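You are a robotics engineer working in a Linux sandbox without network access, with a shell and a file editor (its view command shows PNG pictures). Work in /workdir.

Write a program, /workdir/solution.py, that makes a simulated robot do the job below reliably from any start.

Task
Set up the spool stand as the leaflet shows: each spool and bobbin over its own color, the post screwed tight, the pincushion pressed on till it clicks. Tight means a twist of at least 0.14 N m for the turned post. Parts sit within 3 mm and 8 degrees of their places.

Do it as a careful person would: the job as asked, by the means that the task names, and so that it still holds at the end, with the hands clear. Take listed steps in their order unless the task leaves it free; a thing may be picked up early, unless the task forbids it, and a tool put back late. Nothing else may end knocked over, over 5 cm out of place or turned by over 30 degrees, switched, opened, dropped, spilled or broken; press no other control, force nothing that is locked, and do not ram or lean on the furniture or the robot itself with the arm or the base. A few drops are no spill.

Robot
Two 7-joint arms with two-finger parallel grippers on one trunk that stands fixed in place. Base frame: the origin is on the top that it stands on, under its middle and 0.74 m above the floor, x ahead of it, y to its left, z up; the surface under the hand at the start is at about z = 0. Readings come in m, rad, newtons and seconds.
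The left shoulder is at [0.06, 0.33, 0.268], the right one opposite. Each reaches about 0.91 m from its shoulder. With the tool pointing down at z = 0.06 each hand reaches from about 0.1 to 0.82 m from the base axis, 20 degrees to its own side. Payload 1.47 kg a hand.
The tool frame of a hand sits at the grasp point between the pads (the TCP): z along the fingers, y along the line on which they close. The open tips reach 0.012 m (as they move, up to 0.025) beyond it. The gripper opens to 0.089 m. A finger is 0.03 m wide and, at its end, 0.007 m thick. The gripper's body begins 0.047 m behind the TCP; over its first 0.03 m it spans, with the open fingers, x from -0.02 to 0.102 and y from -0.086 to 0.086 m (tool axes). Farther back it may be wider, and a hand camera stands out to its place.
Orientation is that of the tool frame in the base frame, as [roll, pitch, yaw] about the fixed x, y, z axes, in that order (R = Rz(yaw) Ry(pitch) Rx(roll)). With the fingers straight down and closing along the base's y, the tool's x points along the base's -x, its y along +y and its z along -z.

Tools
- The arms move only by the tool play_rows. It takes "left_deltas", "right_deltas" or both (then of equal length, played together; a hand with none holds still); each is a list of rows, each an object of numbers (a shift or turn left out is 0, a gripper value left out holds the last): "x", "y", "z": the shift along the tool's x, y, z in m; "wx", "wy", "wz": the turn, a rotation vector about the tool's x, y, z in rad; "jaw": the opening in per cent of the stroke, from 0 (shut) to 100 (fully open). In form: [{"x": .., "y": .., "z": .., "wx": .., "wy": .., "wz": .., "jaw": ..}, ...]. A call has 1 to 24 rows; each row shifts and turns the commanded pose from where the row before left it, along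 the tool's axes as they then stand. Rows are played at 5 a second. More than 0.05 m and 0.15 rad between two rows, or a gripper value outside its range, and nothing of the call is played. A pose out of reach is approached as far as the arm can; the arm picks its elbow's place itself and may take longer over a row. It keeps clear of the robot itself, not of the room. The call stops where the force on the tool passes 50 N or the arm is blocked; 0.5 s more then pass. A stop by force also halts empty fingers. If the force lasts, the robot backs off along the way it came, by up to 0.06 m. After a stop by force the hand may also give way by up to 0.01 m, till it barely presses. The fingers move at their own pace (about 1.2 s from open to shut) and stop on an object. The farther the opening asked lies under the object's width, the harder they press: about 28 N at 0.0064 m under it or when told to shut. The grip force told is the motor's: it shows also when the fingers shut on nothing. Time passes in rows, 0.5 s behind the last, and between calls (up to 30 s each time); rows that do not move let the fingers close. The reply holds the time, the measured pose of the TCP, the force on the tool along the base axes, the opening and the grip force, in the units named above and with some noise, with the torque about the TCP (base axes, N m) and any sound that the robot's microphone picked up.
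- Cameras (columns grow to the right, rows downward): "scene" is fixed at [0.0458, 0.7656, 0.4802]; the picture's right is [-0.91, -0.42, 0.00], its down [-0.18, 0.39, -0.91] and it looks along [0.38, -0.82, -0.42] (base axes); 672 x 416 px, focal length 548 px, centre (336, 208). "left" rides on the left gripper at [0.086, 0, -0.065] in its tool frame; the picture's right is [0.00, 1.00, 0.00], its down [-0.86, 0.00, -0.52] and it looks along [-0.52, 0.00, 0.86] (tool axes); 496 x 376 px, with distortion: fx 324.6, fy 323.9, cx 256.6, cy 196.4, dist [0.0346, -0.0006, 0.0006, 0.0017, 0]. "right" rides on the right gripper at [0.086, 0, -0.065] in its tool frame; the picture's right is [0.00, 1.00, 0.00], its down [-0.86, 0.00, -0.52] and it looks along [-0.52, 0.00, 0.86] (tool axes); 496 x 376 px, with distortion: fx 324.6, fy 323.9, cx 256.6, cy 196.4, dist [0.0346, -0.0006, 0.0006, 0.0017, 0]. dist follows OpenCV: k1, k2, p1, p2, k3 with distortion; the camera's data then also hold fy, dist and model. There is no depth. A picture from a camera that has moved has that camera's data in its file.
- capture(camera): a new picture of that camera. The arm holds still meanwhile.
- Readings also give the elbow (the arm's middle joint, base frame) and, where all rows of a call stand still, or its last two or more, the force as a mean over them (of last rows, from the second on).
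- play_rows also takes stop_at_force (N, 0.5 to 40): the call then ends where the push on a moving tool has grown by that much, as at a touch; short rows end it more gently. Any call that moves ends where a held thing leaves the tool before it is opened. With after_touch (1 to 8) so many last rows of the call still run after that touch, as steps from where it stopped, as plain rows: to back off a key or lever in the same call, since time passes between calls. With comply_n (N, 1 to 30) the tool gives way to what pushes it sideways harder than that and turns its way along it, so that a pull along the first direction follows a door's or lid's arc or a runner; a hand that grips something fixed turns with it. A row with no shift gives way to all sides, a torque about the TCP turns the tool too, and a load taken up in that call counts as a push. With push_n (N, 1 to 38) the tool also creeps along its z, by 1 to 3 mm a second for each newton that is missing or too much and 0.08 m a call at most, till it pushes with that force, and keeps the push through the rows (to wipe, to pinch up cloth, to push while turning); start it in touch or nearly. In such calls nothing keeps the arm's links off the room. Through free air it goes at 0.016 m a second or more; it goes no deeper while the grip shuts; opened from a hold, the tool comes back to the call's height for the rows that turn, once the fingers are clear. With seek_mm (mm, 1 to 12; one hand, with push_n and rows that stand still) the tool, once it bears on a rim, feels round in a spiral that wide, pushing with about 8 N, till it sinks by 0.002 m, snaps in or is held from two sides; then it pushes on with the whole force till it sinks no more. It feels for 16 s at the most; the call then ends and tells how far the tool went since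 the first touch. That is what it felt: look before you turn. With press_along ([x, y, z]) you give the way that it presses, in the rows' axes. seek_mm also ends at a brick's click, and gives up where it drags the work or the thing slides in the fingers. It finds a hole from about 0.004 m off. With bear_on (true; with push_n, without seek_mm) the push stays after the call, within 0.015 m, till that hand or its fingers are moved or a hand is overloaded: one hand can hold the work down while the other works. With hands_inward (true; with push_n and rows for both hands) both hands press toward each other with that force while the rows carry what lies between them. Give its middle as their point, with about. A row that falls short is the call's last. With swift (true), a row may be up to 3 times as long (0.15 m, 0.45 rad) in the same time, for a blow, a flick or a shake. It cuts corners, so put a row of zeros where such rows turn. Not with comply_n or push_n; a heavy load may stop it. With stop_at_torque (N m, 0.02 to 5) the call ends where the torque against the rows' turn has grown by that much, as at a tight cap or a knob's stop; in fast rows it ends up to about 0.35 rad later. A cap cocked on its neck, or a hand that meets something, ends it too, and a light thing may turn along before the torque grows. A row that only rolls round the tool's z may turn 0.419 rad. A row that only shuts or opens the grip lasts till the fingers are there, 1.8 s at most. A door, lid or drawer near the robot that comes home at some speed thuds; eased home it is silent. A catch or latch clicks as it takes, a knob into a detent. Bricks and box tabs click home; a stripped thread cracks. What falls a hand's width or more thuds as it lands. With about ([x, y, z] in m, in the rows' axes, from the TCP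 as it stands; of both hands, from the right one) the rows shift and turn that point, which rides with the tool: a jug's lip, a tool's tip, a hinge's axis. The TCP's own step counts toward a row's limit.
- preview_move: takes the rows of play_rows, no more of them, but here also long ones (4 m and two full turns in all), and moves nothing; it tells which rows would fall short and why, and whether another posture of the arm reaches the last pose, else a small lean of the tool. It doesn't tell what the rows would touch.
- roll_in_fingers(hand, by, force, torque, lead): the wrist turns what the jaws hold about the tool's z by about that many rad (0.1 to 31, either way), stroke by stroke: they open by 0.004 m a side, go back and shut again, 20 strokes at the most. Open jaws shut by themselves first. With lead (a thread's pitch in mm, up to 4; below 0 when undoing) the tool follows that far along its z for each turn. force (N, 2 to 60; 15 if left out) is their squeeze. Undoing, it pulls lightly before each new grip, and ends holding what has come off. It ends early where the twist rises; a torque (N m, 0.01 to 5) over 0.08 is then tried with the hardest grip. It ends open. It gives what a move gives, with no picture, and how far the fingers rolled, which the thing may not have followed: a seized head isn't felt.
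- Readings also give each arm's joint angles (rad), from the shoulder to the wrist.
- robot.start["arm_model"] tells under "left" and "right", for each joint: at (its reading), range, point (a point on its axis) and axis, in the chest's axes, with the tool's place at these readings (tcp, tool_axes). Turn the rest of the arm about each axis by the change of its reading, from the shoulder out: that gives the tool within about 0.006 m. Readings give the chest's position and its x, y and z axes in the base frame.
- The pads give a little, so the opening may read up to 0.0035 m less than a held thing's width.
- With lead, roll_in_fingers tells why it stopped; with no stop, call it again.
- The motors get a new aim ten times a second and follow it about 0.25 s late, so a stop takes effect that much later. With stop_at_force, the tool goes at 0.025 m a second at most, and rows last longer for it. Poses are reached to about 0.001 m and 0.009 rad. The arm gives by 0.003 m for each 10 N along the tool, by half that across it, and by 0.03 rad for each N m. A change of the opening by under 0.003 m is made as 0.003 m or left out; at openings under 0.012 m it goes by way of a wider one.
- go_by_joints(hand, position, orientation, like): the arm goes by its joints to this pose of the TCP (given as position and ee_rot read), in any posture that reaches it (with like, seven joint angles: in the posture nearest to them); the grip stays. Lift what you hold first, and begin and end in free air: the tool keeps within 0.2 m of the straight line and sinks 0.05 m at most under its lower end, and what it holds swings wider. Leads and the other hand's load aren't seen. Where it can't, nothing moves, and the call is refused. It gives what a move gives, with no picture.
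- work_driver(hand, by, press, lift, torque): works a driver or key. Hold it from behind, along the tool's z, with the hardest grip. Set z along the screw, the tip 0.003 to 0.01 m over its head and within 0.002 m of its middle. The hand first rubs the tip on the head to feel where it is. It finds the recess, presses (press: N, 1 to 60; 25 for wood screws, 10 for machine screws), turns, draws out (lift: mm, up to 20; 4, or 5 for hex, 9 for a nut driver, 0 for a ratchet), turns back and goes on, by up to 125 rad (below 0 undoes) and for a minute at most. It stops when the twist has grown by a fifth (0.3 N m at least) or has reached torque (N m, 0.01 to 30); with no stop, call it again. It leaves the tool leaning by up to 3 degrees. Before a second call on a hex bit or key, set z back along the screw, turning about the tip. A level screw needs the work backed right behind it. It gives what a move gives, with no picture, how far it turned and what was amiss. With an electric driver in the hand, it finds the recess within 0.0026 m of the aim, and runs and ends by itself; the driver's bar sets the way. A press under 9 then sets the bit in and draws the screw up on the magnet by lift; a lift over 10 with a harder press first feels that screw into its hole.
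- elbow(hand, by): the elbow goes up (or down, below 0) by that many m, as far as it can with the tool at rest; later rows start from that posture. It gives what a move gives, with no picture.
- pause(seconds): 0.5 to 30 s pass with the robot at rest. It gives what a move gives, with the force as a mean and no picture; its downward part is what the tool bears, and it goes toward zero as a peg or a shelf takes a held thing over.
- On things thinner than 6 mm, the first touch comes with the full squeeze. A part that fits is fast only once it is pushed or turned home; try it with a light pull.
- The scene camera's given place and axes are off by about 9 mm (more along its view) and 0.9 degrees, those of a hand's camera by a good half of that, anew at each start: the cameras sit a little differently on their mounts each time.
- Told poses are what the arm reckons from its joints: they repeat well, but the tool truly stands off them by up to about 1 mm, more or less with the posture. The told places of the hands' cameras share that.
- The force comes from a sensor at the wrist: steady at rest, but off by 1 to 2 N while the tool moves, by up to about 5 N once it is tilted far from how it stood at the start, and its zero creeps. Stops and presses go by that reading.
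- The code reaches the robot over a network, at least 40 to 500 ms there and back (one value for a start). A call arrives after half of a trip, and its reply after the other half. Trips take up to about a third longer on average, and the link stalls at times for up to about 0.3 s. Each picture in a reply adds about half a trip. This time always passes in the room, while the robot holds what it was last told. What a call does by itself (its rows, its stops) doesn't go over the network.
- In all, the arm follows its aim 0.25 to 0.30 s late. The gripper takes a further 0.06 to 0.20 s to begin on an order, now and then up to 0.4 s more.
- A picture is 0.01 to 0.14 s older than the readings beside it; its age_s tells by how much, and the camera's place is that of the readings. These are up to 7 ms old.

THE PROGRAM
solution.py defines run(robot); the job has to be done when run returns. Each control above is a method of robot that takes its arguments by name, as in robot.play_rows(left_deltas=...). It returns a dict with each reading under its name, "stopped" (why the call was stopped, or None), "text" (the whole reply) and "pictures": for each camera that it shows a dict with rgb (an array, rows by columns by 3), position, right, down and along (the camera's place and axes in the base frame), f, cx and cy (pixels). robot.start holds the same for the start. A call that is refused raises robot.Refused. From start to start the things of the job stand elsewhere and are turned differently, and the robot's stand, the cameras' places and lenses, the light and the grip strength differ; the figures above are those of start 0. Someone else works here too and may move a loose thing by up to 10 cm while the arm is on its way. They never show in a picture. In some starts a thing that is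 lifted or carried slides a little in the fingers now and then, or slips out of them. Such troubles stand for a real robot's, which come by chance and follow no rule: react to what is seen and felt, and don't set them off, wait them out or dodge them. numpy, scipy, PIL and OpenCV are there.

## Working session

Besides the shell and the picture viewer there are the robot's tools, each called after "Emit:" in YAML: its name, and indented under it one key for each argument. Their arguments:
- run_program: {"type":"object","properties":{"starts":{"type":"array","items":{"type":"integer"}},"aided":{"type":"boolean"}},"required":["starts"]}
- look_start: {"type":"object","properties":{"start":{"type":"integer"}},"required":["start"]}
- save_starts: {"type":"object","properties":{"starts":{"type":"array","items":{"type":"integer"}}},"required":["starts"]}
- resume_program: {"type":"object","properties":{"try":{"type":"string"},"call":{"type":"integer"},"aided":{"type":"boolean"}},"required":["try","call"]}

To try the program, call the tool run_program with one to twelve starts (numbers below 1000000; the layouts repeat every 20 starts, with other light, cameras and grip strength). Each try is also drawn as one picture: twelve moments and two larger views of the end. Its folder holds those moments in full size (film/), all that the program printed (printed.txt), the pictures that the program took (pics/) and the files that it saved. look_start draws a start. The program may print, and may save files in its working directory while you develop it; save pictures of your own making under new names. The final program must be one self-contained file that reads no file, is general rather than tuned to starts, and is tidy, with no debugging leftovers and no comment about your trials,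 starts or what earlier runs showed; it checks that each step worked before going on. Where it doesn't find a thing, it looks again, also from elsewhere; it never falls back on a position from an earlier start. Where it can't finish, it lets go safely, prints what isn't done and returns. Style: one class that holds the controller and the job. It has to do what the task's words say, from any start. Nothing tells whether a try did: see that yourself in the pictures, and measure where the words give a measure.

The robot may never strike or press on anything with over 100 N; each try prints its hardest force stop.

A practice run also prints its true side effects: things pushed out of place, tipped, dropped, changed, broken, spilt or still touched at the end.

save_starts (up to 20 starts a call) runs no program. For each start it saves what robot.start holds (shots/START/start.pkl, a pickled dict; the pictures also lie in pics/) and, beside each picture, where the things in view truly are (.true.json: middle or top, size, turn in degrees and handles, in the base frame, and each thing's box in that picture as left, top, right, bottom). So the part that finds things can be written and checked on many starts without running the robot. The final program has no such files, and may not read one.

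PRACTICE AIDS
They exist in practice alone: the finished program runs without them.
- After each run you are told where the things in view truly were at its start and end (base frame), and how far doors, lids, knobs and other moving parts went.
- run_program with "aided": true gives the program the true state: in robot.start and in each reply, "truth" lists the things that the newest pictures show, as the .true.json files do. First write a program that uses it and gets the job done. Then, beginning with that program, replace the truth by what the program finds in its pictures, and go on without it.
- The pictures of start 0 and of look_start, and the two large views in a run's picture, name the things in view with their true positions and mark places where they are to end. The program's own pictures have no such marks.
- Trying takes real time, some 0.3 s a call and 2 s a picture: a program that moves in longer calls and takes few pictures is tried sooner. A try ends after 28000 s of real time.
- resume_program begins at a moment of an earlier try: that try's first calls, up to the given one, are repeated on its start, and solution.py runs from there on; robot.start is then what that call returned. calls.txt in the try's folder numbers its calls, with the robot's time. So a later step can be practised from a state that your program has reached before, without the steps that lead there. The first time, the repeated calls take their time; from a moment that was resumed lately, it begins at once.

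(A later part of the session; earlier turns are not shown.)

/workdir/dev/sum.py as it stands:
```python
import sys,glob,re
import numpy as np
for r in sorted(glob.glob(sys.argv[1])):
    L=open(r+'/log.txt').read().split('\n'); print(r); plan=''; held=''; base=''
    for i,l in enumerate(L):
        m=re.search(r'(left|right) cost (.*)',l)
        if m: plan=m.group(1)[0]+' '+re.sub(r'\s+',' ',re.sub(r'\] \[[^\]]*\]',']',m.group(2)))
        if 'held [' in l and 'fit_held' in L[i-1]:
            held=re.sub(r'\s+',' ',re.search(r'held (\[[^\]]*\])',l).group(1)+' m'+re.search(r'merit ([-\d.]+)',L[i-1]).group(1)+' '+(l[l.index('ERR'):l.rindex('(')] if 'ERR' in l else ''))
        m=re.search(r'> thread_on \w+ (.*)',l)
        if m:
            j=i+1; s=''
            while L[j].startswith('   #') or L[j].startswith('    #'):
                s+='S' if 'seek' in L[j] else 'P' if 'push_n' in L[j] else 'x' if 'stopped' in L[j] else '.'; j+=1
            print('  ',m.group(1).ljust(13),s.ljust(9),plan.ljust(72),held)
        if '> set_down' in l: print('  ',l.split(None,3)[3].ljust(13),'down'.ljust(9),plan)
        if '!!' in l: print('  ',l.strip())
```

```bash
cd /workdir && python dev/sum.py 'runs/015*' | grep -v "l 0.1+0.[23] lean" | cut -c1-140
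```

```text
runs/015_start112
   post          down      r 4.5+0.1 lean 54->38 open 39 hold [-23.9 0. -5.3] drop 0 rest [ 296. -144. 57.5] 0
   post          xx        r 0.1+0.1 lean 0-> 0 open 39 hold [ 0. 0. 47.3] drop 0 seat              [ 0.1 0.4 46.4] m0.59 
   blue spool    .xx       r 2.3+0.3 lean 60->30 open 43 hold [-3. 0. 21.7] drop 0 seat             [-2.5 0.3 22.8] m0.37 
   red bobbin    xx        l 3.2+0.7 lean 20->52 open 33 hold [12. 0. 22.] drop 0 seat              [11.9 -0. 20.4] m0.45 
   yellow bobbin xxx       r 1.4+0.4 lean 8-> 8 open 33 hold [-3. 0. 22.] drop 0 seat               [-2.4 0.4 24.2] m0.76 
   blue bobbin   xxx       l 1.3+0.4 lean 8-> 8 open 33 hold [ 3. 0. 22.] drop 0 seat               [ 1.3 0.7 21.9] m0.67 
   pincushion    xx        r 0.1+0.1 lean 0-> 0 open 64 hold [ 0. 0. 14.9] drop 0 seat              [-0.2 0.4 16.5] m0.50 
runs/015_start113
   post          down      r 2.5+0.4 lean 31->68 open 39 hold [28.6 0. 7.2] drop 0 rest [ 380. -228. 57.5] 0
   post          xx        r 0.1+0.1 lean 0-> 0 open 39 hold [ 0. 0. 47.3] drop 0 seat              [ 0.3 0.6 45.6] m0.62 
   red spool     xxxxx     l 0.2+0.2 lean 8-> 8 open 43 hold [-0. 0. 21.7] drop 0 seat              [ 1. 0.6 22.7] m0.53 
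   red bobbin    xx        r 1.3+0.5 lean 7-> 8 open 33 hold [-6. 0. 22.] drop 0 seat               [-4.3 0.4 19.5] m0.55 
   yellow bobbin xxxx      l 1.4+0.5 lean 0-> 0 open 33 hold [-0. 0. 22.] drop 0 seat               [-0.2 0.5 18.9] m0.70 
   blue bobbin   xx        l 1.3+0.5 lean 0-> 0 open 33 hold [-0. 0. 22.] drop 0 seat               [ 0.5 0.4 18.8] m0.65 
   pincushion    down      r 4.2+0.4 lean 22->60 open 64 hold [-5.2 0. 16.4] drop 0 rest [ 332. -204. 32.] 0
   pincushion    xxP.      r 0.1+0.1 lean 0-> 0 open 64 hold [ 0. 0. 14.9] drop 0 seat              [-0. 0.1 13.5] m0.47 
runs/015_start114
   post          down      r 3.8+0.5 lean 22->68 open 39 hold [28.6 0. 7.2] drop 0 rest [ 344. -420. 49.5] 0
   post          xx        r 0.1+0.1 lean 0-> 0 open 39 hold [ 0. 0. 47.3] drop 0 seat              [ 0.2 -0.2 47. ] m0.62 
   red spool     .xxxx     l 0.2+0.2 lean 8-> 8 open 43 hold [-0. 0. 21.7] drop 0 seat              [ 0.7 0.2 23.4] m0.44 
   blue spool    .xx       l 1.7+0.9 lean 53->38 open 43 hold [-0. 0. 23.2] drop 0 seat             [ 1.1 0.3 22.4] m0.46 
   red bobbin    xx        l 1.3+0.4 lean 8-> 8 open 33 hold [ 6. 0. 22.] drop 0 seat               [ 5.1 0.3 23.5] m0.77 
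   yellow bobbin xx.       l 1.2+1.0 lean 43-> 8 open 33 hold [12. 0. 20.5] drop 3 seat             [13.2 0.1 22.6] m0.42 
   blue bobbin   xx        r 1.4+0.4 lean 0-> 0 open 33 hold [-0. 0. 22.] drop 0 seat               [-0.4 -0.3 21.6] m0.63 
   pincushion    xx        r 0.1+0.1 lean 0-> 0 open 64 hold [ 0. 0. 14.9] drop 0 seat              [ 0.3 -0.1 14.9] m0.43 
runs/015_start115
   post          down      r 0.4+0.1 lean 15-> 8 open 39 hold [-34. 0. 24.8] drop 0 rest [ 344. -228. 21.] 90
   post          down      r 2.6+0.4 lean 23->68 open 39 hold [28.6 0. 7.2] drop 0 rest [ 344. -216. 57.5] 0
   post          xxx       r 0.1+0.0 lean 0-> 0 open 39 hold [ 0. 0. 47.3] drop 0 seat              [ 0. -0.4 46.5] m0.51 
   red bobbin    xx        l 1.4+0.4 lean 0-> 0 open 33 hold [-0. 0. 22.] drop 0 seat               [-0.3 -0.2 21.3] m0.67 
   yellow bobbin xx        l 1.2+0.5 lean 0-> 0 open 33 hold [-0. 0. 22.] drop 0 seat               [ 0. -0.2 23.4] m0.48 
   blue bobbin   xx        r 1.4+0.4 lean 0-> 0 open 33 hold [-0. 0. 22.] drop 0 seat               [-0.3 -0.2 21.3] m0.66 
   pincushion    down      r 1.7+0.1 lean 41->38 open 64 hold [-2.3 0. 16.7] drop 0 rest [224. -72. 24.] 0
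   pincushion    xx        r 0.1+0.1 lean 0-> 0 open 64 hold [ 0. 0. 14.9] drop 0 seat              [ 0.2 -0.2 14.1] m0.45 
runs/015_start116
   post          down      r 0.9+0.1 lean 19-> 8 open 39 hold [37. 0. 15.9] drop 0 rest [ 404. -420. 13.] 90
   post          down      r 2.9+0.1 lean 53->38 open 39 hold [-23.9 0. -5.3] drop 0 rest [ 356. -420. 49.5] 0
   !! set_down RuntimeError('it has slipped out of the fingers')
   post          down      r 2.5+0.5 lean 31->68 open 39 hold [28.6 0. 7.2] drop 0 rest [ 344. -408. 49.5] 0
   post          xx        r 0.1+0.1 lean 0-> 0 open 39 hold [ 0. 0. 47.3] drop 0 seat              [-0.1 0.4 44.6] m0.59 
   red spool     xxx       l 0.2+0.2 lean 8-> 8 open 43 hold [-0. 0. 21.7] drop 0 seat              [ 1.4 0.1 20.4] m0.41 
   yellow spool  xxxxx     l 2.2+0.5 lean 60->30 open 43 hold [-3. 0. 23.2] drop 0 seat             [-3.3 0.3 23.5] m0.48 
   red bobbin    xxxxx     l 2.1+0.4 lean 27-> 8 open 33 hold [ 9. 0. 22.] drop 0 seat              [ 8.5 0.4 21.3] m0.78 
   yellow bobbin xxx       l 1.4+0.5 lean 0-> 0 open 33 hold [-0. 0. 22.] drop 0 seat               [ 0.2 0.2 19.2] m0.71 
   blue bobbin   xx        r 1.3+0.4 lean 0-> 0 open 33 hold [-0. 0. 22.] drop 0 seat               [-0.1 0.4 19.9] m0.77 
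   pincushion    xxP.      r 0.1+0.1 lean 0-> 0 open 64 hold [ 0. 0. 14.9] drop 0 seat              [-0. 0.4 13.2] m0.48 
runs/015_start117
   post          down      r 0.5+0.2 lean 16-> 0 open 35 hold [-7. 0. 21.8] drop 0 rest [428. 180. 13.] 90
   post          down      l 2.5+0.4 lean 23->68 open 39 hold [28.6 0. 7.2] drop 0 rest [428. 180. 49.5] 0
   !! set_down RuntimeError('it has slipped out of the fingers')
   post          down      l 2.8+0.1 lean 53->38 open 39 hold [-23.9 0. -5.3] drop 0 rest [440. 168. 49.5] 0
   post          xx        l 0.0+0.1 lean 0-> 0 open 39 hold [ 0. 0. 47.3] drop 0 seat              [-0.1 -0.3 45.4] m0.51 
   blue spool    .xx       l 0.1+0.4 lean 0-> 0 open 43 hold [-0. 0. 21.7] drop 0 seat              [-0.3 -0.4 19.7] m0.49 
   red bobbin    xx        l 1.3+0.4 lean 0-> 0 open 33 hold [-3. 0. 22.] drop 0 seat               [-3.1 -0.3 20.5] m0.59 
   yellow bobbin xx        l 1.4+0.5 lean 0-> 0 open 33 hold [-0. 0. 22.] drop 0 seat               [ 0. -0.5 19.9] m0.69 
   blue bobbin   xx        r 1.3+0.4 lean 0-> 0 open 33 hold [-3. 0. 22.] drop 0 seat               [-2.9 0.2 20.8] m0.77 
   pincushion    down      r 0.8+0.0 lean 22->23 open 64 hold [ 2.3 0. 17.5] drop 0 rest [212. -24. 32.] 0
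   pincushion    xx        l 0.1+0.1 lean 0-> 0 open 64 hold [ 0. 0. 14.9] drop 0 seat              [-0.5 -0.4 12.7] m0.54 
runs/015_start118
   post          down      r 2.5+0.4 lean 24->68 open 39 hold [28.6 0. 7.2] drop 0 rest [ 332. -108. 57.5] 0
   post          xx        r 0.0+0.1 lean 0-> 0 open 39 hold [ 0. 0. 47.3] drop 0 seat              [-0.1 -0.2 45.4] m0.61 
   yellow spool  xxP..xx   l 0.2+0.2 lean 7-> 8 open 43 hold [-0. 0. 21.7] drop 0 seat              [ 1.2 -0.8 23.2] m0.52 
   red bobbin    xx        l 1.8+0.4 lean 0-> 0 open 33 hold [-0. 0. 22.] drop 0 seat               [-0.2 -0.4 19.3] m0.64 
   yellow bobbin xx        l 1.4+0.4 lean 0-> 0 open 33 hold [-0. 0. 22.] drop 0 seat               [-0.3 -0.5 19.4] m0.55 
   blue bobbin   down      l 1.7+0.0 lean 21->22 open 33 hold [12. 0. 20.5] drop 0 rest [320. 180. 18.9] 38
   blue bobbin   xx        l 1.5+0.4 lean 0-> 0 open 33 hold [-0. 0. 22.] drop 0 seat               [-0.1 -0.7 20. ] m0.73 
   !! grip RuntimeError("it isn't seen where it was")
   pincushion    down      r 1.5+0.2 lean 53->32 open 64 hold [-1.2 0. 9.8] drop 0 rest [ 356. -276. 26.2] 95
   pincushion    down      r 1.2+0.0 lean 47->30 open 64 hold [ 3. 0. 17.1] drop 0 rest [ 356. -264. 24.] 0
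   pincushion    xxP.S     r 0.1+0.1 lean 0-> 0 open 64 hold [ 0. 0. 14.9] drop 0 seat              [ 0.2 -0.1 13.3] m0.50 
runs/015_start119
   post          down      r 5.5+0.5 lean 28->68 open 33 hold [28.6 0. 11.7] drop 0 rest [ 344. -420. 49.5] 0
   post          xx        r 0.1+0.1 lean 0-> 0 open 39 hold [ 0. 0. 47.3] drop 0 seat              [-0.1 -0.8 46.6] m0.58 
   red bobbin    xx        l 1.3+0.4 lean 0-> 0 open 33 hold [-0. 0. 22.] drop 0 seat               [-0.2 -0.3 22.1] m0.74 
   yellow bobbin down      l 1.2+0.1 lean 8->44 open 33 hold [ 6. 0. 22.] drop 0 rest [272. 96. 18.9] 38
   yellow bobbin xxP.xx    l 1.4+0.4 lean 0-> 0 open 33 hold [-0. 0. 22.] drop 0 seat               [-0.4 -0.1 22. ] m0.51 
   blue bobbin   xx        r 1.6+0.4 lean 0-> 0 open 33 hold [-0. 0. 22.] drop 0 seat               [-0.3 -0.5 21.1] m0.56 
   pincushion    down      r 0.8+0.0 lean 23->23 open 64 hold [ 2.3 0. 17.5] drop 0 rest [ 320. -216. 32.] 0
   pincushion    xx        r 0.1+0.1 lean 0-> 0 open 64 hold [ 0. 0. 14.9] drop 0 seat              [-0.3 -0.3 15. ] m0.39 
runs/015_start134
   post          down      r 0.6+0.1 lean 22->23 open 35 hold [-3.5 0. 23. ] drop 0 rest [ 344. -420. 13.] 90
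   post          down      r 2.8+0.2 lean 53->38 open 39 hold [-23.9 0. -5.3] drop 0 rest [ 344. -420. 49.5] 0
   post          xx        r 0.1+0.1 lean 0-> 0 open 39 hold [ 0. 0. 47.3] drop 0 seat              [ 0.1 -0.1 45.9] m0.63 
   red spool     .xx       l 0.2+0.2 lean 8-> 8 open 43 hold [-0. 0. 21.7] drop 0 seat              [ 1.6 -0.4 22.5] m0.57 
   blue spool    xxxx      l 1.7+0.9 lean 53->38 open 43 hold [-0. 0. 23.2] drop 0 seat             [ 0.8 -0.5 23.1] m0.36 
   red bobbin    xx        l 1.3+0.4 lean 8-> 8 open 33 hold [ 3. 0. 22.] drop 0 seat               [ 1.5 -0.4 22.2] m0.76 
   yellow bobbin xx        l 1.5+0.5 lean 24-> 8 open 33 hold [ 3. 0. 22.] drop 0 seat              [ 2.1 -0.3 22.1] m0.63 
   blue bobbin   xx        r 1.5+0.4 lean 0-> 0 open 33 hold [-0. 0. 22.] drop 0 seat               [-0.5 -0.2 19.4] m0.70 
   pincushion    xxx       r 0.1+0.1 lean 0-> 0 open 64 hold [ 0. 0. 14.9] drop 0 seat              [-0.4 -0.1 12.7] m0.58 
runs/015_start135
   post          down      r 0.4+0.1 lean 15-> 8 open 39 hold [-34. 0. 24.8] drop 0 rest [ 344. -228. 21.] 90
   post          down      r 2.5+0.4 lean 24->68 open 39 hold [28.6 0. 7.2] drop 0 rest [ 344. -216. 57.5] 0
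   post          xx        r 0.1+0.1 lean 0-> 0 open 39 hold [ 0. 0. 47.3] drop 0 seat              [ 0.3 -0.4 46. ] m0.60 
   !! mount RuntimeError('it has slipped out of the fingers')
   red spool     xxx.xx    l 0.5+0.4 lean 3->23 open 43 hold [-3. 0. 23.2] drop 0 seat              [-3. -0.3 21.4] m0.34 
   !! mount RuntimeError('it has slipped out of the fingers')
   yellow spool  xxxxx     l 0.6+0.3 lean 8-> 8 open 43 hold [-0. 0. 21.7] drop 0 seat              [-1.4 -0.3 23. ] m0.41 
   red bobbin    xxP.xx    l 1.5+0.6 lean 0-> 0 open 33 hold [-0. 0. 22.] drop 0 seat               [ 0.3 -0.5 19.7] m0.73 
   yellow bobbin xx        l 1.5+0.5 lean 0-> 0 open 33 hold [-0. 0. 22.] drop 0 seat               [-0.1 -0.6 20.1] m0.75 
   blue bobbin   xx        r 1.4+0.4 lean 0-> 0 open 33 hold [-0. 0. 22.] drop 0 seat               [-0.1 -0.2 20.6] m0.77 
   pincushion    down      r 1.7+0.1 lean 41->38 open 64 hold [-2.3 0. 16.7] drop 0 rest [224. -72. 24.] 0
   pincushion    xx        r 0.1+0.1 lean 0-> 0 open 64 hold [ 0. 0. 14.9] drop 0 seat              [-0. -0.2 13.6] m0.54 
runs/015_start137
   post          down      r 0.6+0.2 lean 20-> 8 open 35 hold [-6.9 0. 20.9] drop 0 rest [428. 180. 13.] 90
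   post          down      l 2.5+0.4 lean 23->68 open 39 hold [28.6 0. 7.2] drop 0 rest [416. 180. 49.5] 0
   post          xx        l 0.0+0.1 lean 0-> 0 open 39 hold [ 0. 0. 47.3] drop 0 seat              [-0.1 -0.5 47. ] m0.47 
   blue spool    .xx       l 0.1+0.4 lean 0-> 0 open 43 hold [-0. 0. 21.7] drop 0 seat              [-0.6 -0.3 20.9] m0.43 
   red bobbin    xx        l 1.2+0.4 lean 0-> 0 open 33 hold [-0. 0. 22.] drop 0 seat               [-0.6 -0.6 21.1] m0.72 
   yellow bobbin xx        l 1.3+0.5 lean 0-> 0 open 33 hold [-0. 0. 22.] drop 0 seat               [-1. -0.4 22.2] m0.49 
   blue bobbin   xx        r 1.3+0.4 lean 0-> 0 open 33 hold [-3. 0. 22.] drop 0 seat               [-3. -0. 21.9] m0.77 
   pincushion    down      r 0.9+0.0 lean 22->23 open 64 hold [ 2.3 0. 17.5] drop 0 rest [212. -24. 32.] 0
   pincushion    xxP.      l 0.1+0.1 lean 0-> 0 open 64 hold [ 0. 0. 14.9] drop 0 seat              [-0.5 -0.3 15.6] m0.47 
runs/015_start138
   post          down      r 2.5+0.4 lean 24->68 open 39 hold [28.6 0. 7.2] drop 0 rest [ 332. -108. 57.5] 0
   post          xx        r 0.0+0.1 lean 0-> 0 open 39 hold [ 0. 0. 47.3] drop 0 seat              [-0. 0.1 46.3] m0.60 
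   yellow spool  xxxxx     l 0.2+0.2 lean 8-> 8 open 43 hold [-0. 0. 21.7] drop 0 seat              [ 1.1 0.6 21.7] m0.47 
   red bobbin    xxP.S     l 1.7+0.4 lean 0-> 0 open 33 hold [-0. 0. 22.] drop 0 seat               [-0.1 0.4 21.2] m0.69 
   yellow bobbin xxx       l 1.5+0.5 lean 8-> 8 open 33 hold [-6. 0. 22.] drop 0 seat               [-4.9 0.4 22. ] m0.64 
   blue bobbin   down      l 2.0+0.0 lean 21->22 open 33 hold [12. 0. 20.5] drop 0 rest [320. 180. 18.9] 38
   blue bobbin   xx        l 1.5+0.4 lean 0-> 0 open 33 hold [-0. 0. 22.] drop 0 seat               [-0.3 0.4 20.8] m0.76 
   pincushion    down      r 1.5+0.2 lean 60->25 open 64 hold [ 2.2 0. 10.4] drop 0 rest [ 356. -276. 26.2] 95
   pincushion    down      r 1.2+0.0 lean 47->30 open 64 hold [ 3. 0. 17.1] drop 0 rest [ 356. -264. 24.] 0
   pincushion    xxP.      r 0.1+0.1 lean 0-> 0 open 64 hold [ 0. 0. 14.9] drop 0 seat              [-0.1 0.1 14.8] m0.48 
```

```bash
cd /workdir; sed -n 156,182p runs/015_start119/log.txt | cut -c1-220; for s in 114 115; do grep -A14 "> holds_twist" runs/015_start$s/log.txt | cut -c1-140; grep "base True\|base None" runs/015_start$s/log.txt | sed -n 2,8p; done
```

```text
  #86 t186 play r 1  p[276.4 -67.3 146.5] w25.7 F[0.2 0.5 0.1] q[ 0.82 -0.32  0.07  2.62  0.03  0.85  0.34]   
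  > thread_on right post
   #87 t190 play r 21 {'stop_at_force': 3.0} p[276.1 -66.5 118.6] w25.7 F[ 0.4  4.  -0.2] q[ 0.81 -0.26  0.08  2.66  0.02  0.74  0.35] stopped in row 17 (right hand): the force on the tool changed by as much as was asked
   #88 t192 play r 7 {'stop_at_force': 3.0} p[275.9 -66.2 118.4] w25.7 F[0.4 3.6 0.2] q[ 0.81 -0.26  0.08  2.66  0.02  0.74  0.35] stopped in row 3 (right hand): the force on the tool changed by as much as was asked; the
  > screw_tight right post
   #89 t193 play r 5 {'push_n': 5, 'press_along': [-0.0, -0.01, 1.0]} p[276.  -66.2 118.3] w25.7 F[-1.2  2.2  5.1] q[ 0.81 -0.26  0.08  2.66  0.03  0.74  0.34]   
   #90 t194 play r 1  p[276.  -66.4 118.4] w25.7 F[ 1.5  4.7 -2.2] q[ 0.81 -0.26  0.08  2.66  0.03  0.74  0.34]   
   #91 t259 roll r  {'by': 25, 'force': 20, 'torque': 0.2, 'lead': 1.0} p[277.8 -70.3 115.8] w37.9 F[-0.1  0.6  0.4] q[-0.13 -0.47  1.02  2.64  0.56  0.84  3.06]  ['fingers rolled: 18.85'] 
   #92 t295 roll r  {'by': 25, 'force': 20, 'torque': 0.2, 'lead': 1.0} p[277.8 -69.9 114.4] w37.9 F[-0.3  0.5  0.4] q[ 0.08 -0.37  0.82  2.66  0.38  0.77  2.15] the twist at the wrist rose to the torque asked for ['fing
   > holds_twist right
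    #93 t296 play r 1  p[277.8 -69.9 114.4] w25.7 F[-0.2  0.5  0.3] q[ 0.08 -0.37  0.82  2.66  0.38  0.77  2.15]   
    #94 pause torque [0.09, 0.08, 0.0] [-0.03, -0.07, 0.04]
    #95 t299 play r 1  p[277.8 -69.9 114.4] w25.7 F[0.  0.4 0.3] q[ 0.08 -0.37  0.82  2.66  0.38  0.77  2.16]   
    #96 pause torque [0.04, 0.04, 0.0] [-0.05, 0.01, 0.18]
    #97 t301 play r 1  p[277.8 -69.8 114.4] w25.2 F[0.2 0.4 0.4] q[ 0.08 -0.37  0.82  2.66  0.38  0.77  2.18]   
    #98 pause torque [0.05, 0.0, 0.01] [-0.04, -0.01, 0.2]
    #99 t304 play r 1  p[277.8 -69.8 114.4] w25.2 F[0.  0.4 0.3] q[ 0.07 -0.37  0.83  2.66  0.38  0.77  2.2 ]   
    #100 pause torque [0.08, 0.06, 0.0] [-0.05, -0.03, 0.19]
    #101 t306 play r 1  p[277.8 -69.8 114.4] w25.2 F[0.2 0.2 0.3] q[ 0.07 -0.37  0.83  2.66  0.39  0.77  2.22]   
    #102 pause torque [0.08, 0.07, 0.01] [-0.04, -0.01, 0.19]
    #103 t309 play r 1  p[277.8 -69.8 114.4] w25.2 F[0.2 0.3 0.6] q[ 0.06 -0.37  0.84  2.66  0.39  0.77  2.24]   
    #104 pause torque [0.09, 0.04, 0.0] [-0.03, -0.02, 0.21]
    #105 t311 play r 1  p[277.8 -69.8 114.3] w25.2 F[0.1 0.2 0.3] q[ 0.06 -0.38  0.84  2.66  0.39  0.77  2.26]   
    #106 pause torque [0.09, 0.04, 0.01] [-0.04, 0.0, 0.22]
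    #107 t314 play r 1  p[277.8 -69.8 114.3] w37.9 F[0.  0.3 0.3] q[ 0.06 -0.38  0.84  2.66  0.39  0.77  2.26]   
    True
  > release right
   > holds_twist right
    #91 t323 play r 1  p[309.1 -58.  112.4] w25.1 F[-0.7 -0.2 -0.2] q[-0.14 -0.25  0.98  2.55  0.31  0.76  2.13]   
    #92 pause torque [0.05, -0.01, 0.0] [-0.01, -0.06, 0.04]
    #93 t326 play r 1  p[309.1 -57.9 112.4] w25.1 F[-0.4 -0.7  0.2] q[-0.15 -0.25  0.98  2.55  0.31  0.76  2.15]   
    #94 pause torque [0.07, -0.03, 0.0] [0.01, -0.04, 0.17]
    #95 t329 play r 1  p[309.1 -58.  112.4] w25.1 F[-0.3 -0.3 -0.1] q[-0.15 -0.25  0.98  2.56  0.32  0.76  2.17]   
    #96 pause torque [0.06, -0.02, 0.0] [-0.01, -0.05, 0.21]
    #97 t332 play r 1  p[309.1 -58.  112.4] w25.1 F[-0.3 -0.5  0. ] q[-0.15 -0.26  0.99  2.56  0.32  0.76  2.18]   
    #98 pause torque [0.06, -0.01, 0.0] [0.01, -0.05, 0.22]
    #99 t335 play r 1  p[309.1 -58.  112.3] w38.0 F[-0.3 -0.1 -0.3] q[-0.16 -0.26  0.99  2.56  0.32  0.76  2.19]   
    True
  > release right
   #100 t337 play r 4  p[308.8 -58.3 127.1] w38.0 F[-0.3  0.1 -0.4] q[-0.13 -0.3   0.96  2.54  0.35  0.82  2.17]   
   #101 t338 play r 3  p[309.3 -58.1 177. ] w38.0 F[-0.3  0.  -0.4] q[-0.08 -0.42  0.86  2.46  0.38  1.    2.13]   
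  > confirm right post
  base None [308.2 -58.4   0. ] 120.40 None [ 1.7  2.4  9.7  3.8 10.3  1.8]
   base True [308.2 -58.4   0. ] 120.40 None
   base True [308.2 -58.4   0. ] 120.40 None
   base True [308.6 -58.8   0.2] 120.39 None
    base True [308.9 -59.5   0. ] 120.26 None
   base True [308.9 -59.5   0. ] 120.26 None
   base True [308.6 -58.3   0.1] 120.34 None
   > holds_twist right
    #111 t356 play r 1  p[373.1 -48.1 114. ] w25.5 F[-0.5 -0.4  0.8] q[ 0.38  0.02  0.35  2.38  0.01  0.75 -0.  ]   
    #112 pause torque [0.01, 0.0, -0.01] [0.06, -0.06, 0.04]
    #113 t358 play r 1  p[373.1 -48.1 114. ] w25.2 F[ 0.2 -0.6  0.8] q[0.38 0.02 0.35 2.38 0.01 0.75 0.02]   
    #114 pause torque [0.0, 0.0, -0.01] [0.08, -0.04, 0.21]
    #115 t361 play r 1  p[373.1 -48.1 114. ] w25.2 F[ 0.4 -0.6  0.8] q[0.38 0.02 0.35 2.38 0.01 0.75 0.04]   
    #116 pause torque [0.03, 0.01, 0.0] [0.05, -0.01, 0.18]
    #117 t364 play r 1  p[373.1 -48.1 114. ] w25.2 F[ 0.3 -0.8  0.7] q[0.38 0.02 0.35 2.38 0.01 0.74 0.06]   
    #118 pause torque [0.03, -0.03, -0.01] [0.08, -0.02, 0.2]
    #119 t366 play r 1  p[373.2 -48.1 114. ] w25.2 F[ 0.1 -0.7  0.7] q[0.38 0.02 0.35 2.38 0.02 0.74 0.08]   
    #120 pause torque [0.02, -0.01, -0.01] [0.07, -0.03, 0.25]
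    #121 t369 play r 1  p[373.2 -48.1 114. ] w38.1 F[ 0.  -0.3  0.6] q[0.38 0.02 0.35 2.38 0.02 0.74 0.08]   
    True
  > release right
   #122 t370 play r 3  p[372.7 -48.1 129.2] w38.1 F[-0.2 -0.1  0.6] q[ 0.38 -0.02  0.35  2.37  0.03  0.79  0.07]   
  base None [372.2 -48.1   0. ] 128.57 None [-3.  -5.2  2.1  0.1 -8.1 -4.2]
   base True [372.2 -48.1   0. ] 128.57 None
   base True [372.4 -48.4   0. ] 128.92 None
   base True [372.5 -48.4   0.8] 128.96 None
   base True [372.8 -48.    0.1] 128.65 None
    base True [372.6 -48.    0.1] 128.67 None
   base True [372.8 -47.9   0.2] 128.53 None
```

```bash
cd /workdir; ls; wc -l src/*
```

```text
__pycache__
dev
pics
runs
shots
solution.py
src
src_011
src_012
src_013
src_014
start0
v
   173 src/1_basics.py
   547 src/2_vision.py
   428 src/3_space.py
   797 src/4_job.py
  1945 total
```

```bash
cd /workdir; cat src/1_basics.py; cat dev/build.sh; cat dev/ed.py
```

```text
"""Set up the spool stand in the leaflet's order: post, spools, bobbins, pincushion.

The hand cameras are calibrated on the stand's coloured pads, and every part is
measured by fitting its outline to the pictures. Grasps and arm postures are chosen
against a model of the table's things. Each step is checked by feel and by sight.
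All lengths are in metres and all poses in the base frame, unless said otherwise.
"""
from contextlib import suppress
from itertools import product
from types import SimpleNamespace as Record

import cv2
import numpy as np
from scipy.optimize import least_squares
from scipy.spatial.transform import Rotation

HANDS = ("left", "right")
COLOURS = ("red", "yellow", "blue")
UP = np.array([0.0, 0.0, 1.0])
STROKE, MOST_ROWS = 0.0888, 24
EASY_POSTURE = np.array([0.5, -0.2, 0.0, 2.1, 0.0, 1.2, 0.0])
POSTURE_WEIGHTS = np.array([0.25, 0.5, 0.8, 0.4, 0.5, 0.3, 0.2])
MOST_BEND = np.array([4, 4, 1.8, 2.97, 4, 4, 4])
FLOOR_ROOM, TRAVEL_ROOM, HOVER = 0.0012, 0.015, 0.065
ROUNDS, TRIES = 3, 4
GIVE_PER_NEWTON = 0.0005
TIGHT_TWIST, TRIED_TWIST = 0.14, 0.2

BASE_RADIUS, BASE_TOP = 0.071, 0.018
PAD_RING, PAD_RADIUS, PAD_TOP = 0.046, 0.0187, 0.019
PIN_TOP, STUD_TOP = 0.081, 0.030
EDGE_SWELL = -0.00013
BOARD_SIZES, BOARD_TOP = ((0.22, 0.16), (0.16, 0.16)), 0.008
LEAFLET_WIDTH, LEAFLET_LENGTH, LEAFLET_LEAN = 0.42, 0.30, 0.49


def unit(v):
    v = np.asarray(v, float)
    return v / np.maximum(np.linalg.norm(v, axis=-1, keepdims=True), 1e-12)


def turn(vector):
    return Rotation.from_rotvec(vector).as_matrix()


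def heading(angle):
    """Level unit vectors at these angles from the base's x."""
    return np.stack([np.cos(angle), np.sin(angle), np.zeros_like(angle, dtype=float)], axis=-1)


def grid_points(xs, ys, zs):
    return np.array(list(product(xs, ys, zs)))


def frame_about(axis):
    """Axes, as columns, with this z and a level x."""
    level = unit(np.cross(UP, axis) + [1e-9, 0.0, 0.0])
    return np.stack([level, np.cross(axis, level), axis], axis=-1)


def angle_between(a, b):
    return float(np.arccos(np.clip(np.dot(a, b), -1.0, 1.0)))


def pose_gap(one, other):
    """How far apart two poses are, a turn counting as the shift that it gives to the fingers."""
    return np.linalg.norm(one[0] - other[0]) + 0.03 * np.linalg.norm(one[1] - other[1])


def rows_through(poses):
    """The rows for play_rows that lead the tool from each of these poses to the next."""
    return [dict(zip(("x", "y", "z", "wx", "wy", "wz"),
                     np.append((end - at) @ axes, Rotation.from_matrix(axes.T @ end_axes).as_rotvec()).tolist()))
            for (at, axes), (end, end_axes) in zip(poses, poses[1:])]


def pointing_down(yaw, lean=0.0):
    """Tool axes with the camera on the side `yaw`, the hand leaning to that side by `lean`."""
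    x = heading(yaw)
    return np.column_stack([x, np.cross(x, UP), -UP]) @ turn([0.0, -lean, 0.0])


def tip_reach(opening):
    """How far the fingertips stand beyond the tool point at this opening."""
    return np.sqrt(0.055 ** 2 - (opening / 2 - 0.0089) ** 2) - 0.030


def finger_corners(opening, side):
    """The corners of one finger in the tool frame."""
    tip = tip_reach(opening)
    return np.array([(x, side * (opening / 2 + y), tip - z) for x in (-0.015, 0.015)
                     for y, z in ((0, 0), (0.007, 0), (0.013, 0.012), (0.016, 0.06), (0, 0.06))])


def mesh(profile, segments, step):
    """Faces and edges of a turned shape, cut into so many segments and into rings `step` apart."""
    rings = []
    for (z0, r0, finish), (z1, r1, _) in zip(profile, profile[1:]):
        count = int(np.ceil(np.hypot(z1 - z0, r1 - r0) / 1e3 / step))
        rings += [(z0 + (z1 - z0) * i / count, r0 + (r1 - r0) * i / count, finish) for i in range(count)]
    z, r = np.array([ring[:2] for ring in rings] + [profile[-1][:2]]).T[..., None, None] / 1e3
    finish = np.repeat([ring[2] for ring in rings], segments).reshape(-1, segments)
    corners = r * heading(np.linspace(0, 2 * np.pi, segments + 1)) + z * UP
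    round_it, up_it = np.diff(corners, axis=1), np.diff(corners, axis=0)
    area = np.cross(round_it[1:] + round_it[:-1], up_it[:, 1:] + up_it[:, :-1]) / 4
    normal, ring_middle = unit(area), corners[:, :-1] + round_it / 2
    crease = (np.sum(normal[1:] * normal[:-1], axis=-1) < 0.5) | (finish[1:] != finish[:-1]) & (finish[1:] != "green")

    def both(on_rings, on_seams):
        return np.concatenate([a.reshape(-1, *a.shape[2:]) for a in (on_rings, on_seams)])

    return Record(
        faces=((ring_middle[1:] + ring_middle[:-1]) / 2).reshape(-1, 3), area=area.reshape(-1, 3),
        finish=finish.ravel(), edges=both(ring_middle[1:-1], (corners[:-1] + up_it / 2)[:, :-1]),
        run=both(round_it[1:-1], up_it[:, :-1]), crease=both(crease, np.zeros(finish.shape, bool)),
        one_side=both(normal[1:], normal), other_side=both(normal[:-1], np.roll(normal, 1, axis=1)))


def make_kind(profile, **traits):
    """A kind of part: a turned shape about its middle, z up as on the finished stand.

    profile: (z, radius, finish from here on) in mm; the finish "own" is the part's colour.
    seat: the height of its middle on the stand; engaged: up to how far above that it is on its pin.
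    tilts, flat, rests: in degrees, how it is likely to lie, lies on level ground, and may be put down.
    grip: (from z, to z, the length wanted between the pads) in mm; bite: how far inside their edge.
    straight_grip: the like for screwing or pressing it on; middle_grip: for moving it while it lies.
    drops: the heights above its end at which it may be let go.
    """
    z, r = np.array([point[:2] for point in profile]).T / 1e3
    return Record(z=z, r=r, half=-z.min(), radius=r.max(), coarse=mesh(profile, 14, r.max() / 2.4),
                  fine=mesh(profile, 48, 0.0025), **traits)


# In the order of the leaflet's steps.
KINDS = {
    "post": make_kind(
        seat=0.0675, engaged=0.007, reversible=False, tilts=(0, 83, 97), flat=(0,), rests=(0, 90),
        grip=(-49.5, -19, 24), straight_grip=(33, 39, 6), middle_grip=(0, 14, 12),
        bite=0.003, drops=(0,), profile=[
            (-49.5, 0, "hole"), (-49.5, 3.2, "own"), (-49.5, 13, "own"), (-19, 13, "own"), (-10.8, 7.8, "own"),
            (1, 10.4, "own"), (11, 10.9, "own"), (27.5, 7.8, "own"), (33.2, 12.8, "own"), (38.9, 12.8, "own"),
            (38.9, 5, "wood"), (48.7, 5, "wood"), (48.7, 0, "")]),
    "spool": make_kind(
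        seat=0.040, engaged=0.051, reversible=True, tilts=(0, 18, 90), flat=(0, 90), rests=(0, 90),
        grip=(-21, 21, 20), bite=0.003, drops=(0, 0.005, 0.01), profile=[
            (-21, 0, "hole"), (-21, 3.1, "wood"), (-21, 15, "wood"), (-17.7, 15, "wood"), (-17.7, 14.2, "own"),
            (17.7, 14.2, "wood"), (17.7, 15, "wood"), (21, 15, "wood"), (21, 3.1, "hole"), (21, 0, "")]),
    "bobbin": make_kind(
        seat=0.067, engaged=0.012, reversible=True, tilts=(0, 37, 90), flat=(0, 90), rests=(0, 38, 90),
        grip=(-6, 6, 10), bite=0.0025, drops=(0, 0.003, 0.006, 0.009), profile=[
            (-6, 0, "hole"), (-6, 2.8, "own"), (-6, 10, "own"), (-4, 9.5, "own"), (4, 9.5, "own"), (6, 10, "own"),
            (6, 2.8, "hole"), (6, 0, "")]),
    "cushion": make_kind(
        seat=0.131, engaged=0.0055, reversible=False, tilts=(0, 77, 180), flat=(0, 77, 180), rests=(0, 77, 95, 180),
        grip=(3, 9, 6), straight_grip=(3, 9, 6), bite=0.008, drops=(0,), profile=[
            (-24, 0, "hole"), (-24, 5, "brown"), (-24, 16.3, "brown"), (-12.5, 16.3, "brown"), (-9, 21.5, "brown"),
            (-7.5, 19.5, "own"), (-2, 23.5, "own"), (3, 25.4, "own"), (9, 25.5, "own"), (15, 23.2, "own"),
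            (20, 18.2, "own"), (23, 11.5, "green"), (24, 7, "green"), (24, 0, "")]),
}


def hang(kind, axis):
    """How far a part with this axis reaches below its middle."""
    rise = np.asarray(axis)[..., 2, None]
    return np.max(KINDS[kind].r * np.sqrt(np.maximum(1 - rise ** 2, 0)) - KINDS[kind].z * rise, axis=-1)


def girth(kind, z):
    """A part's radius at these heights above its middle."""
    shape = KINDS[kind]
    return np.interp(z, shape.z + 1e-9 * np.arange(len(shape.z)), shape.r)


#!/bin/bash
# build.sh [dev]  -> solution.py (with the logging hooks if "dev")
cd /workdir; cat src/*.py > solution.py
[ "$1" = dev ] && cat dev/hooks.py >> solution.py
python -m py_compile solution.py && wc -l solution.py
def sub(path, old, new, count=1):
    s=open(path).read(); assert old in s, old; open(path,'w').write(s.replace(old,new,count))
def between(path, first, last, new):
    s=open(path).read(); i=s.index(first); j=s.index(last,i); open(path,'w').write(s[:i]+new+s[j:])
B,V,S,J='src/1_basics.py','src/2_vision.py','src/3_space.py','src/4_job.py'
```

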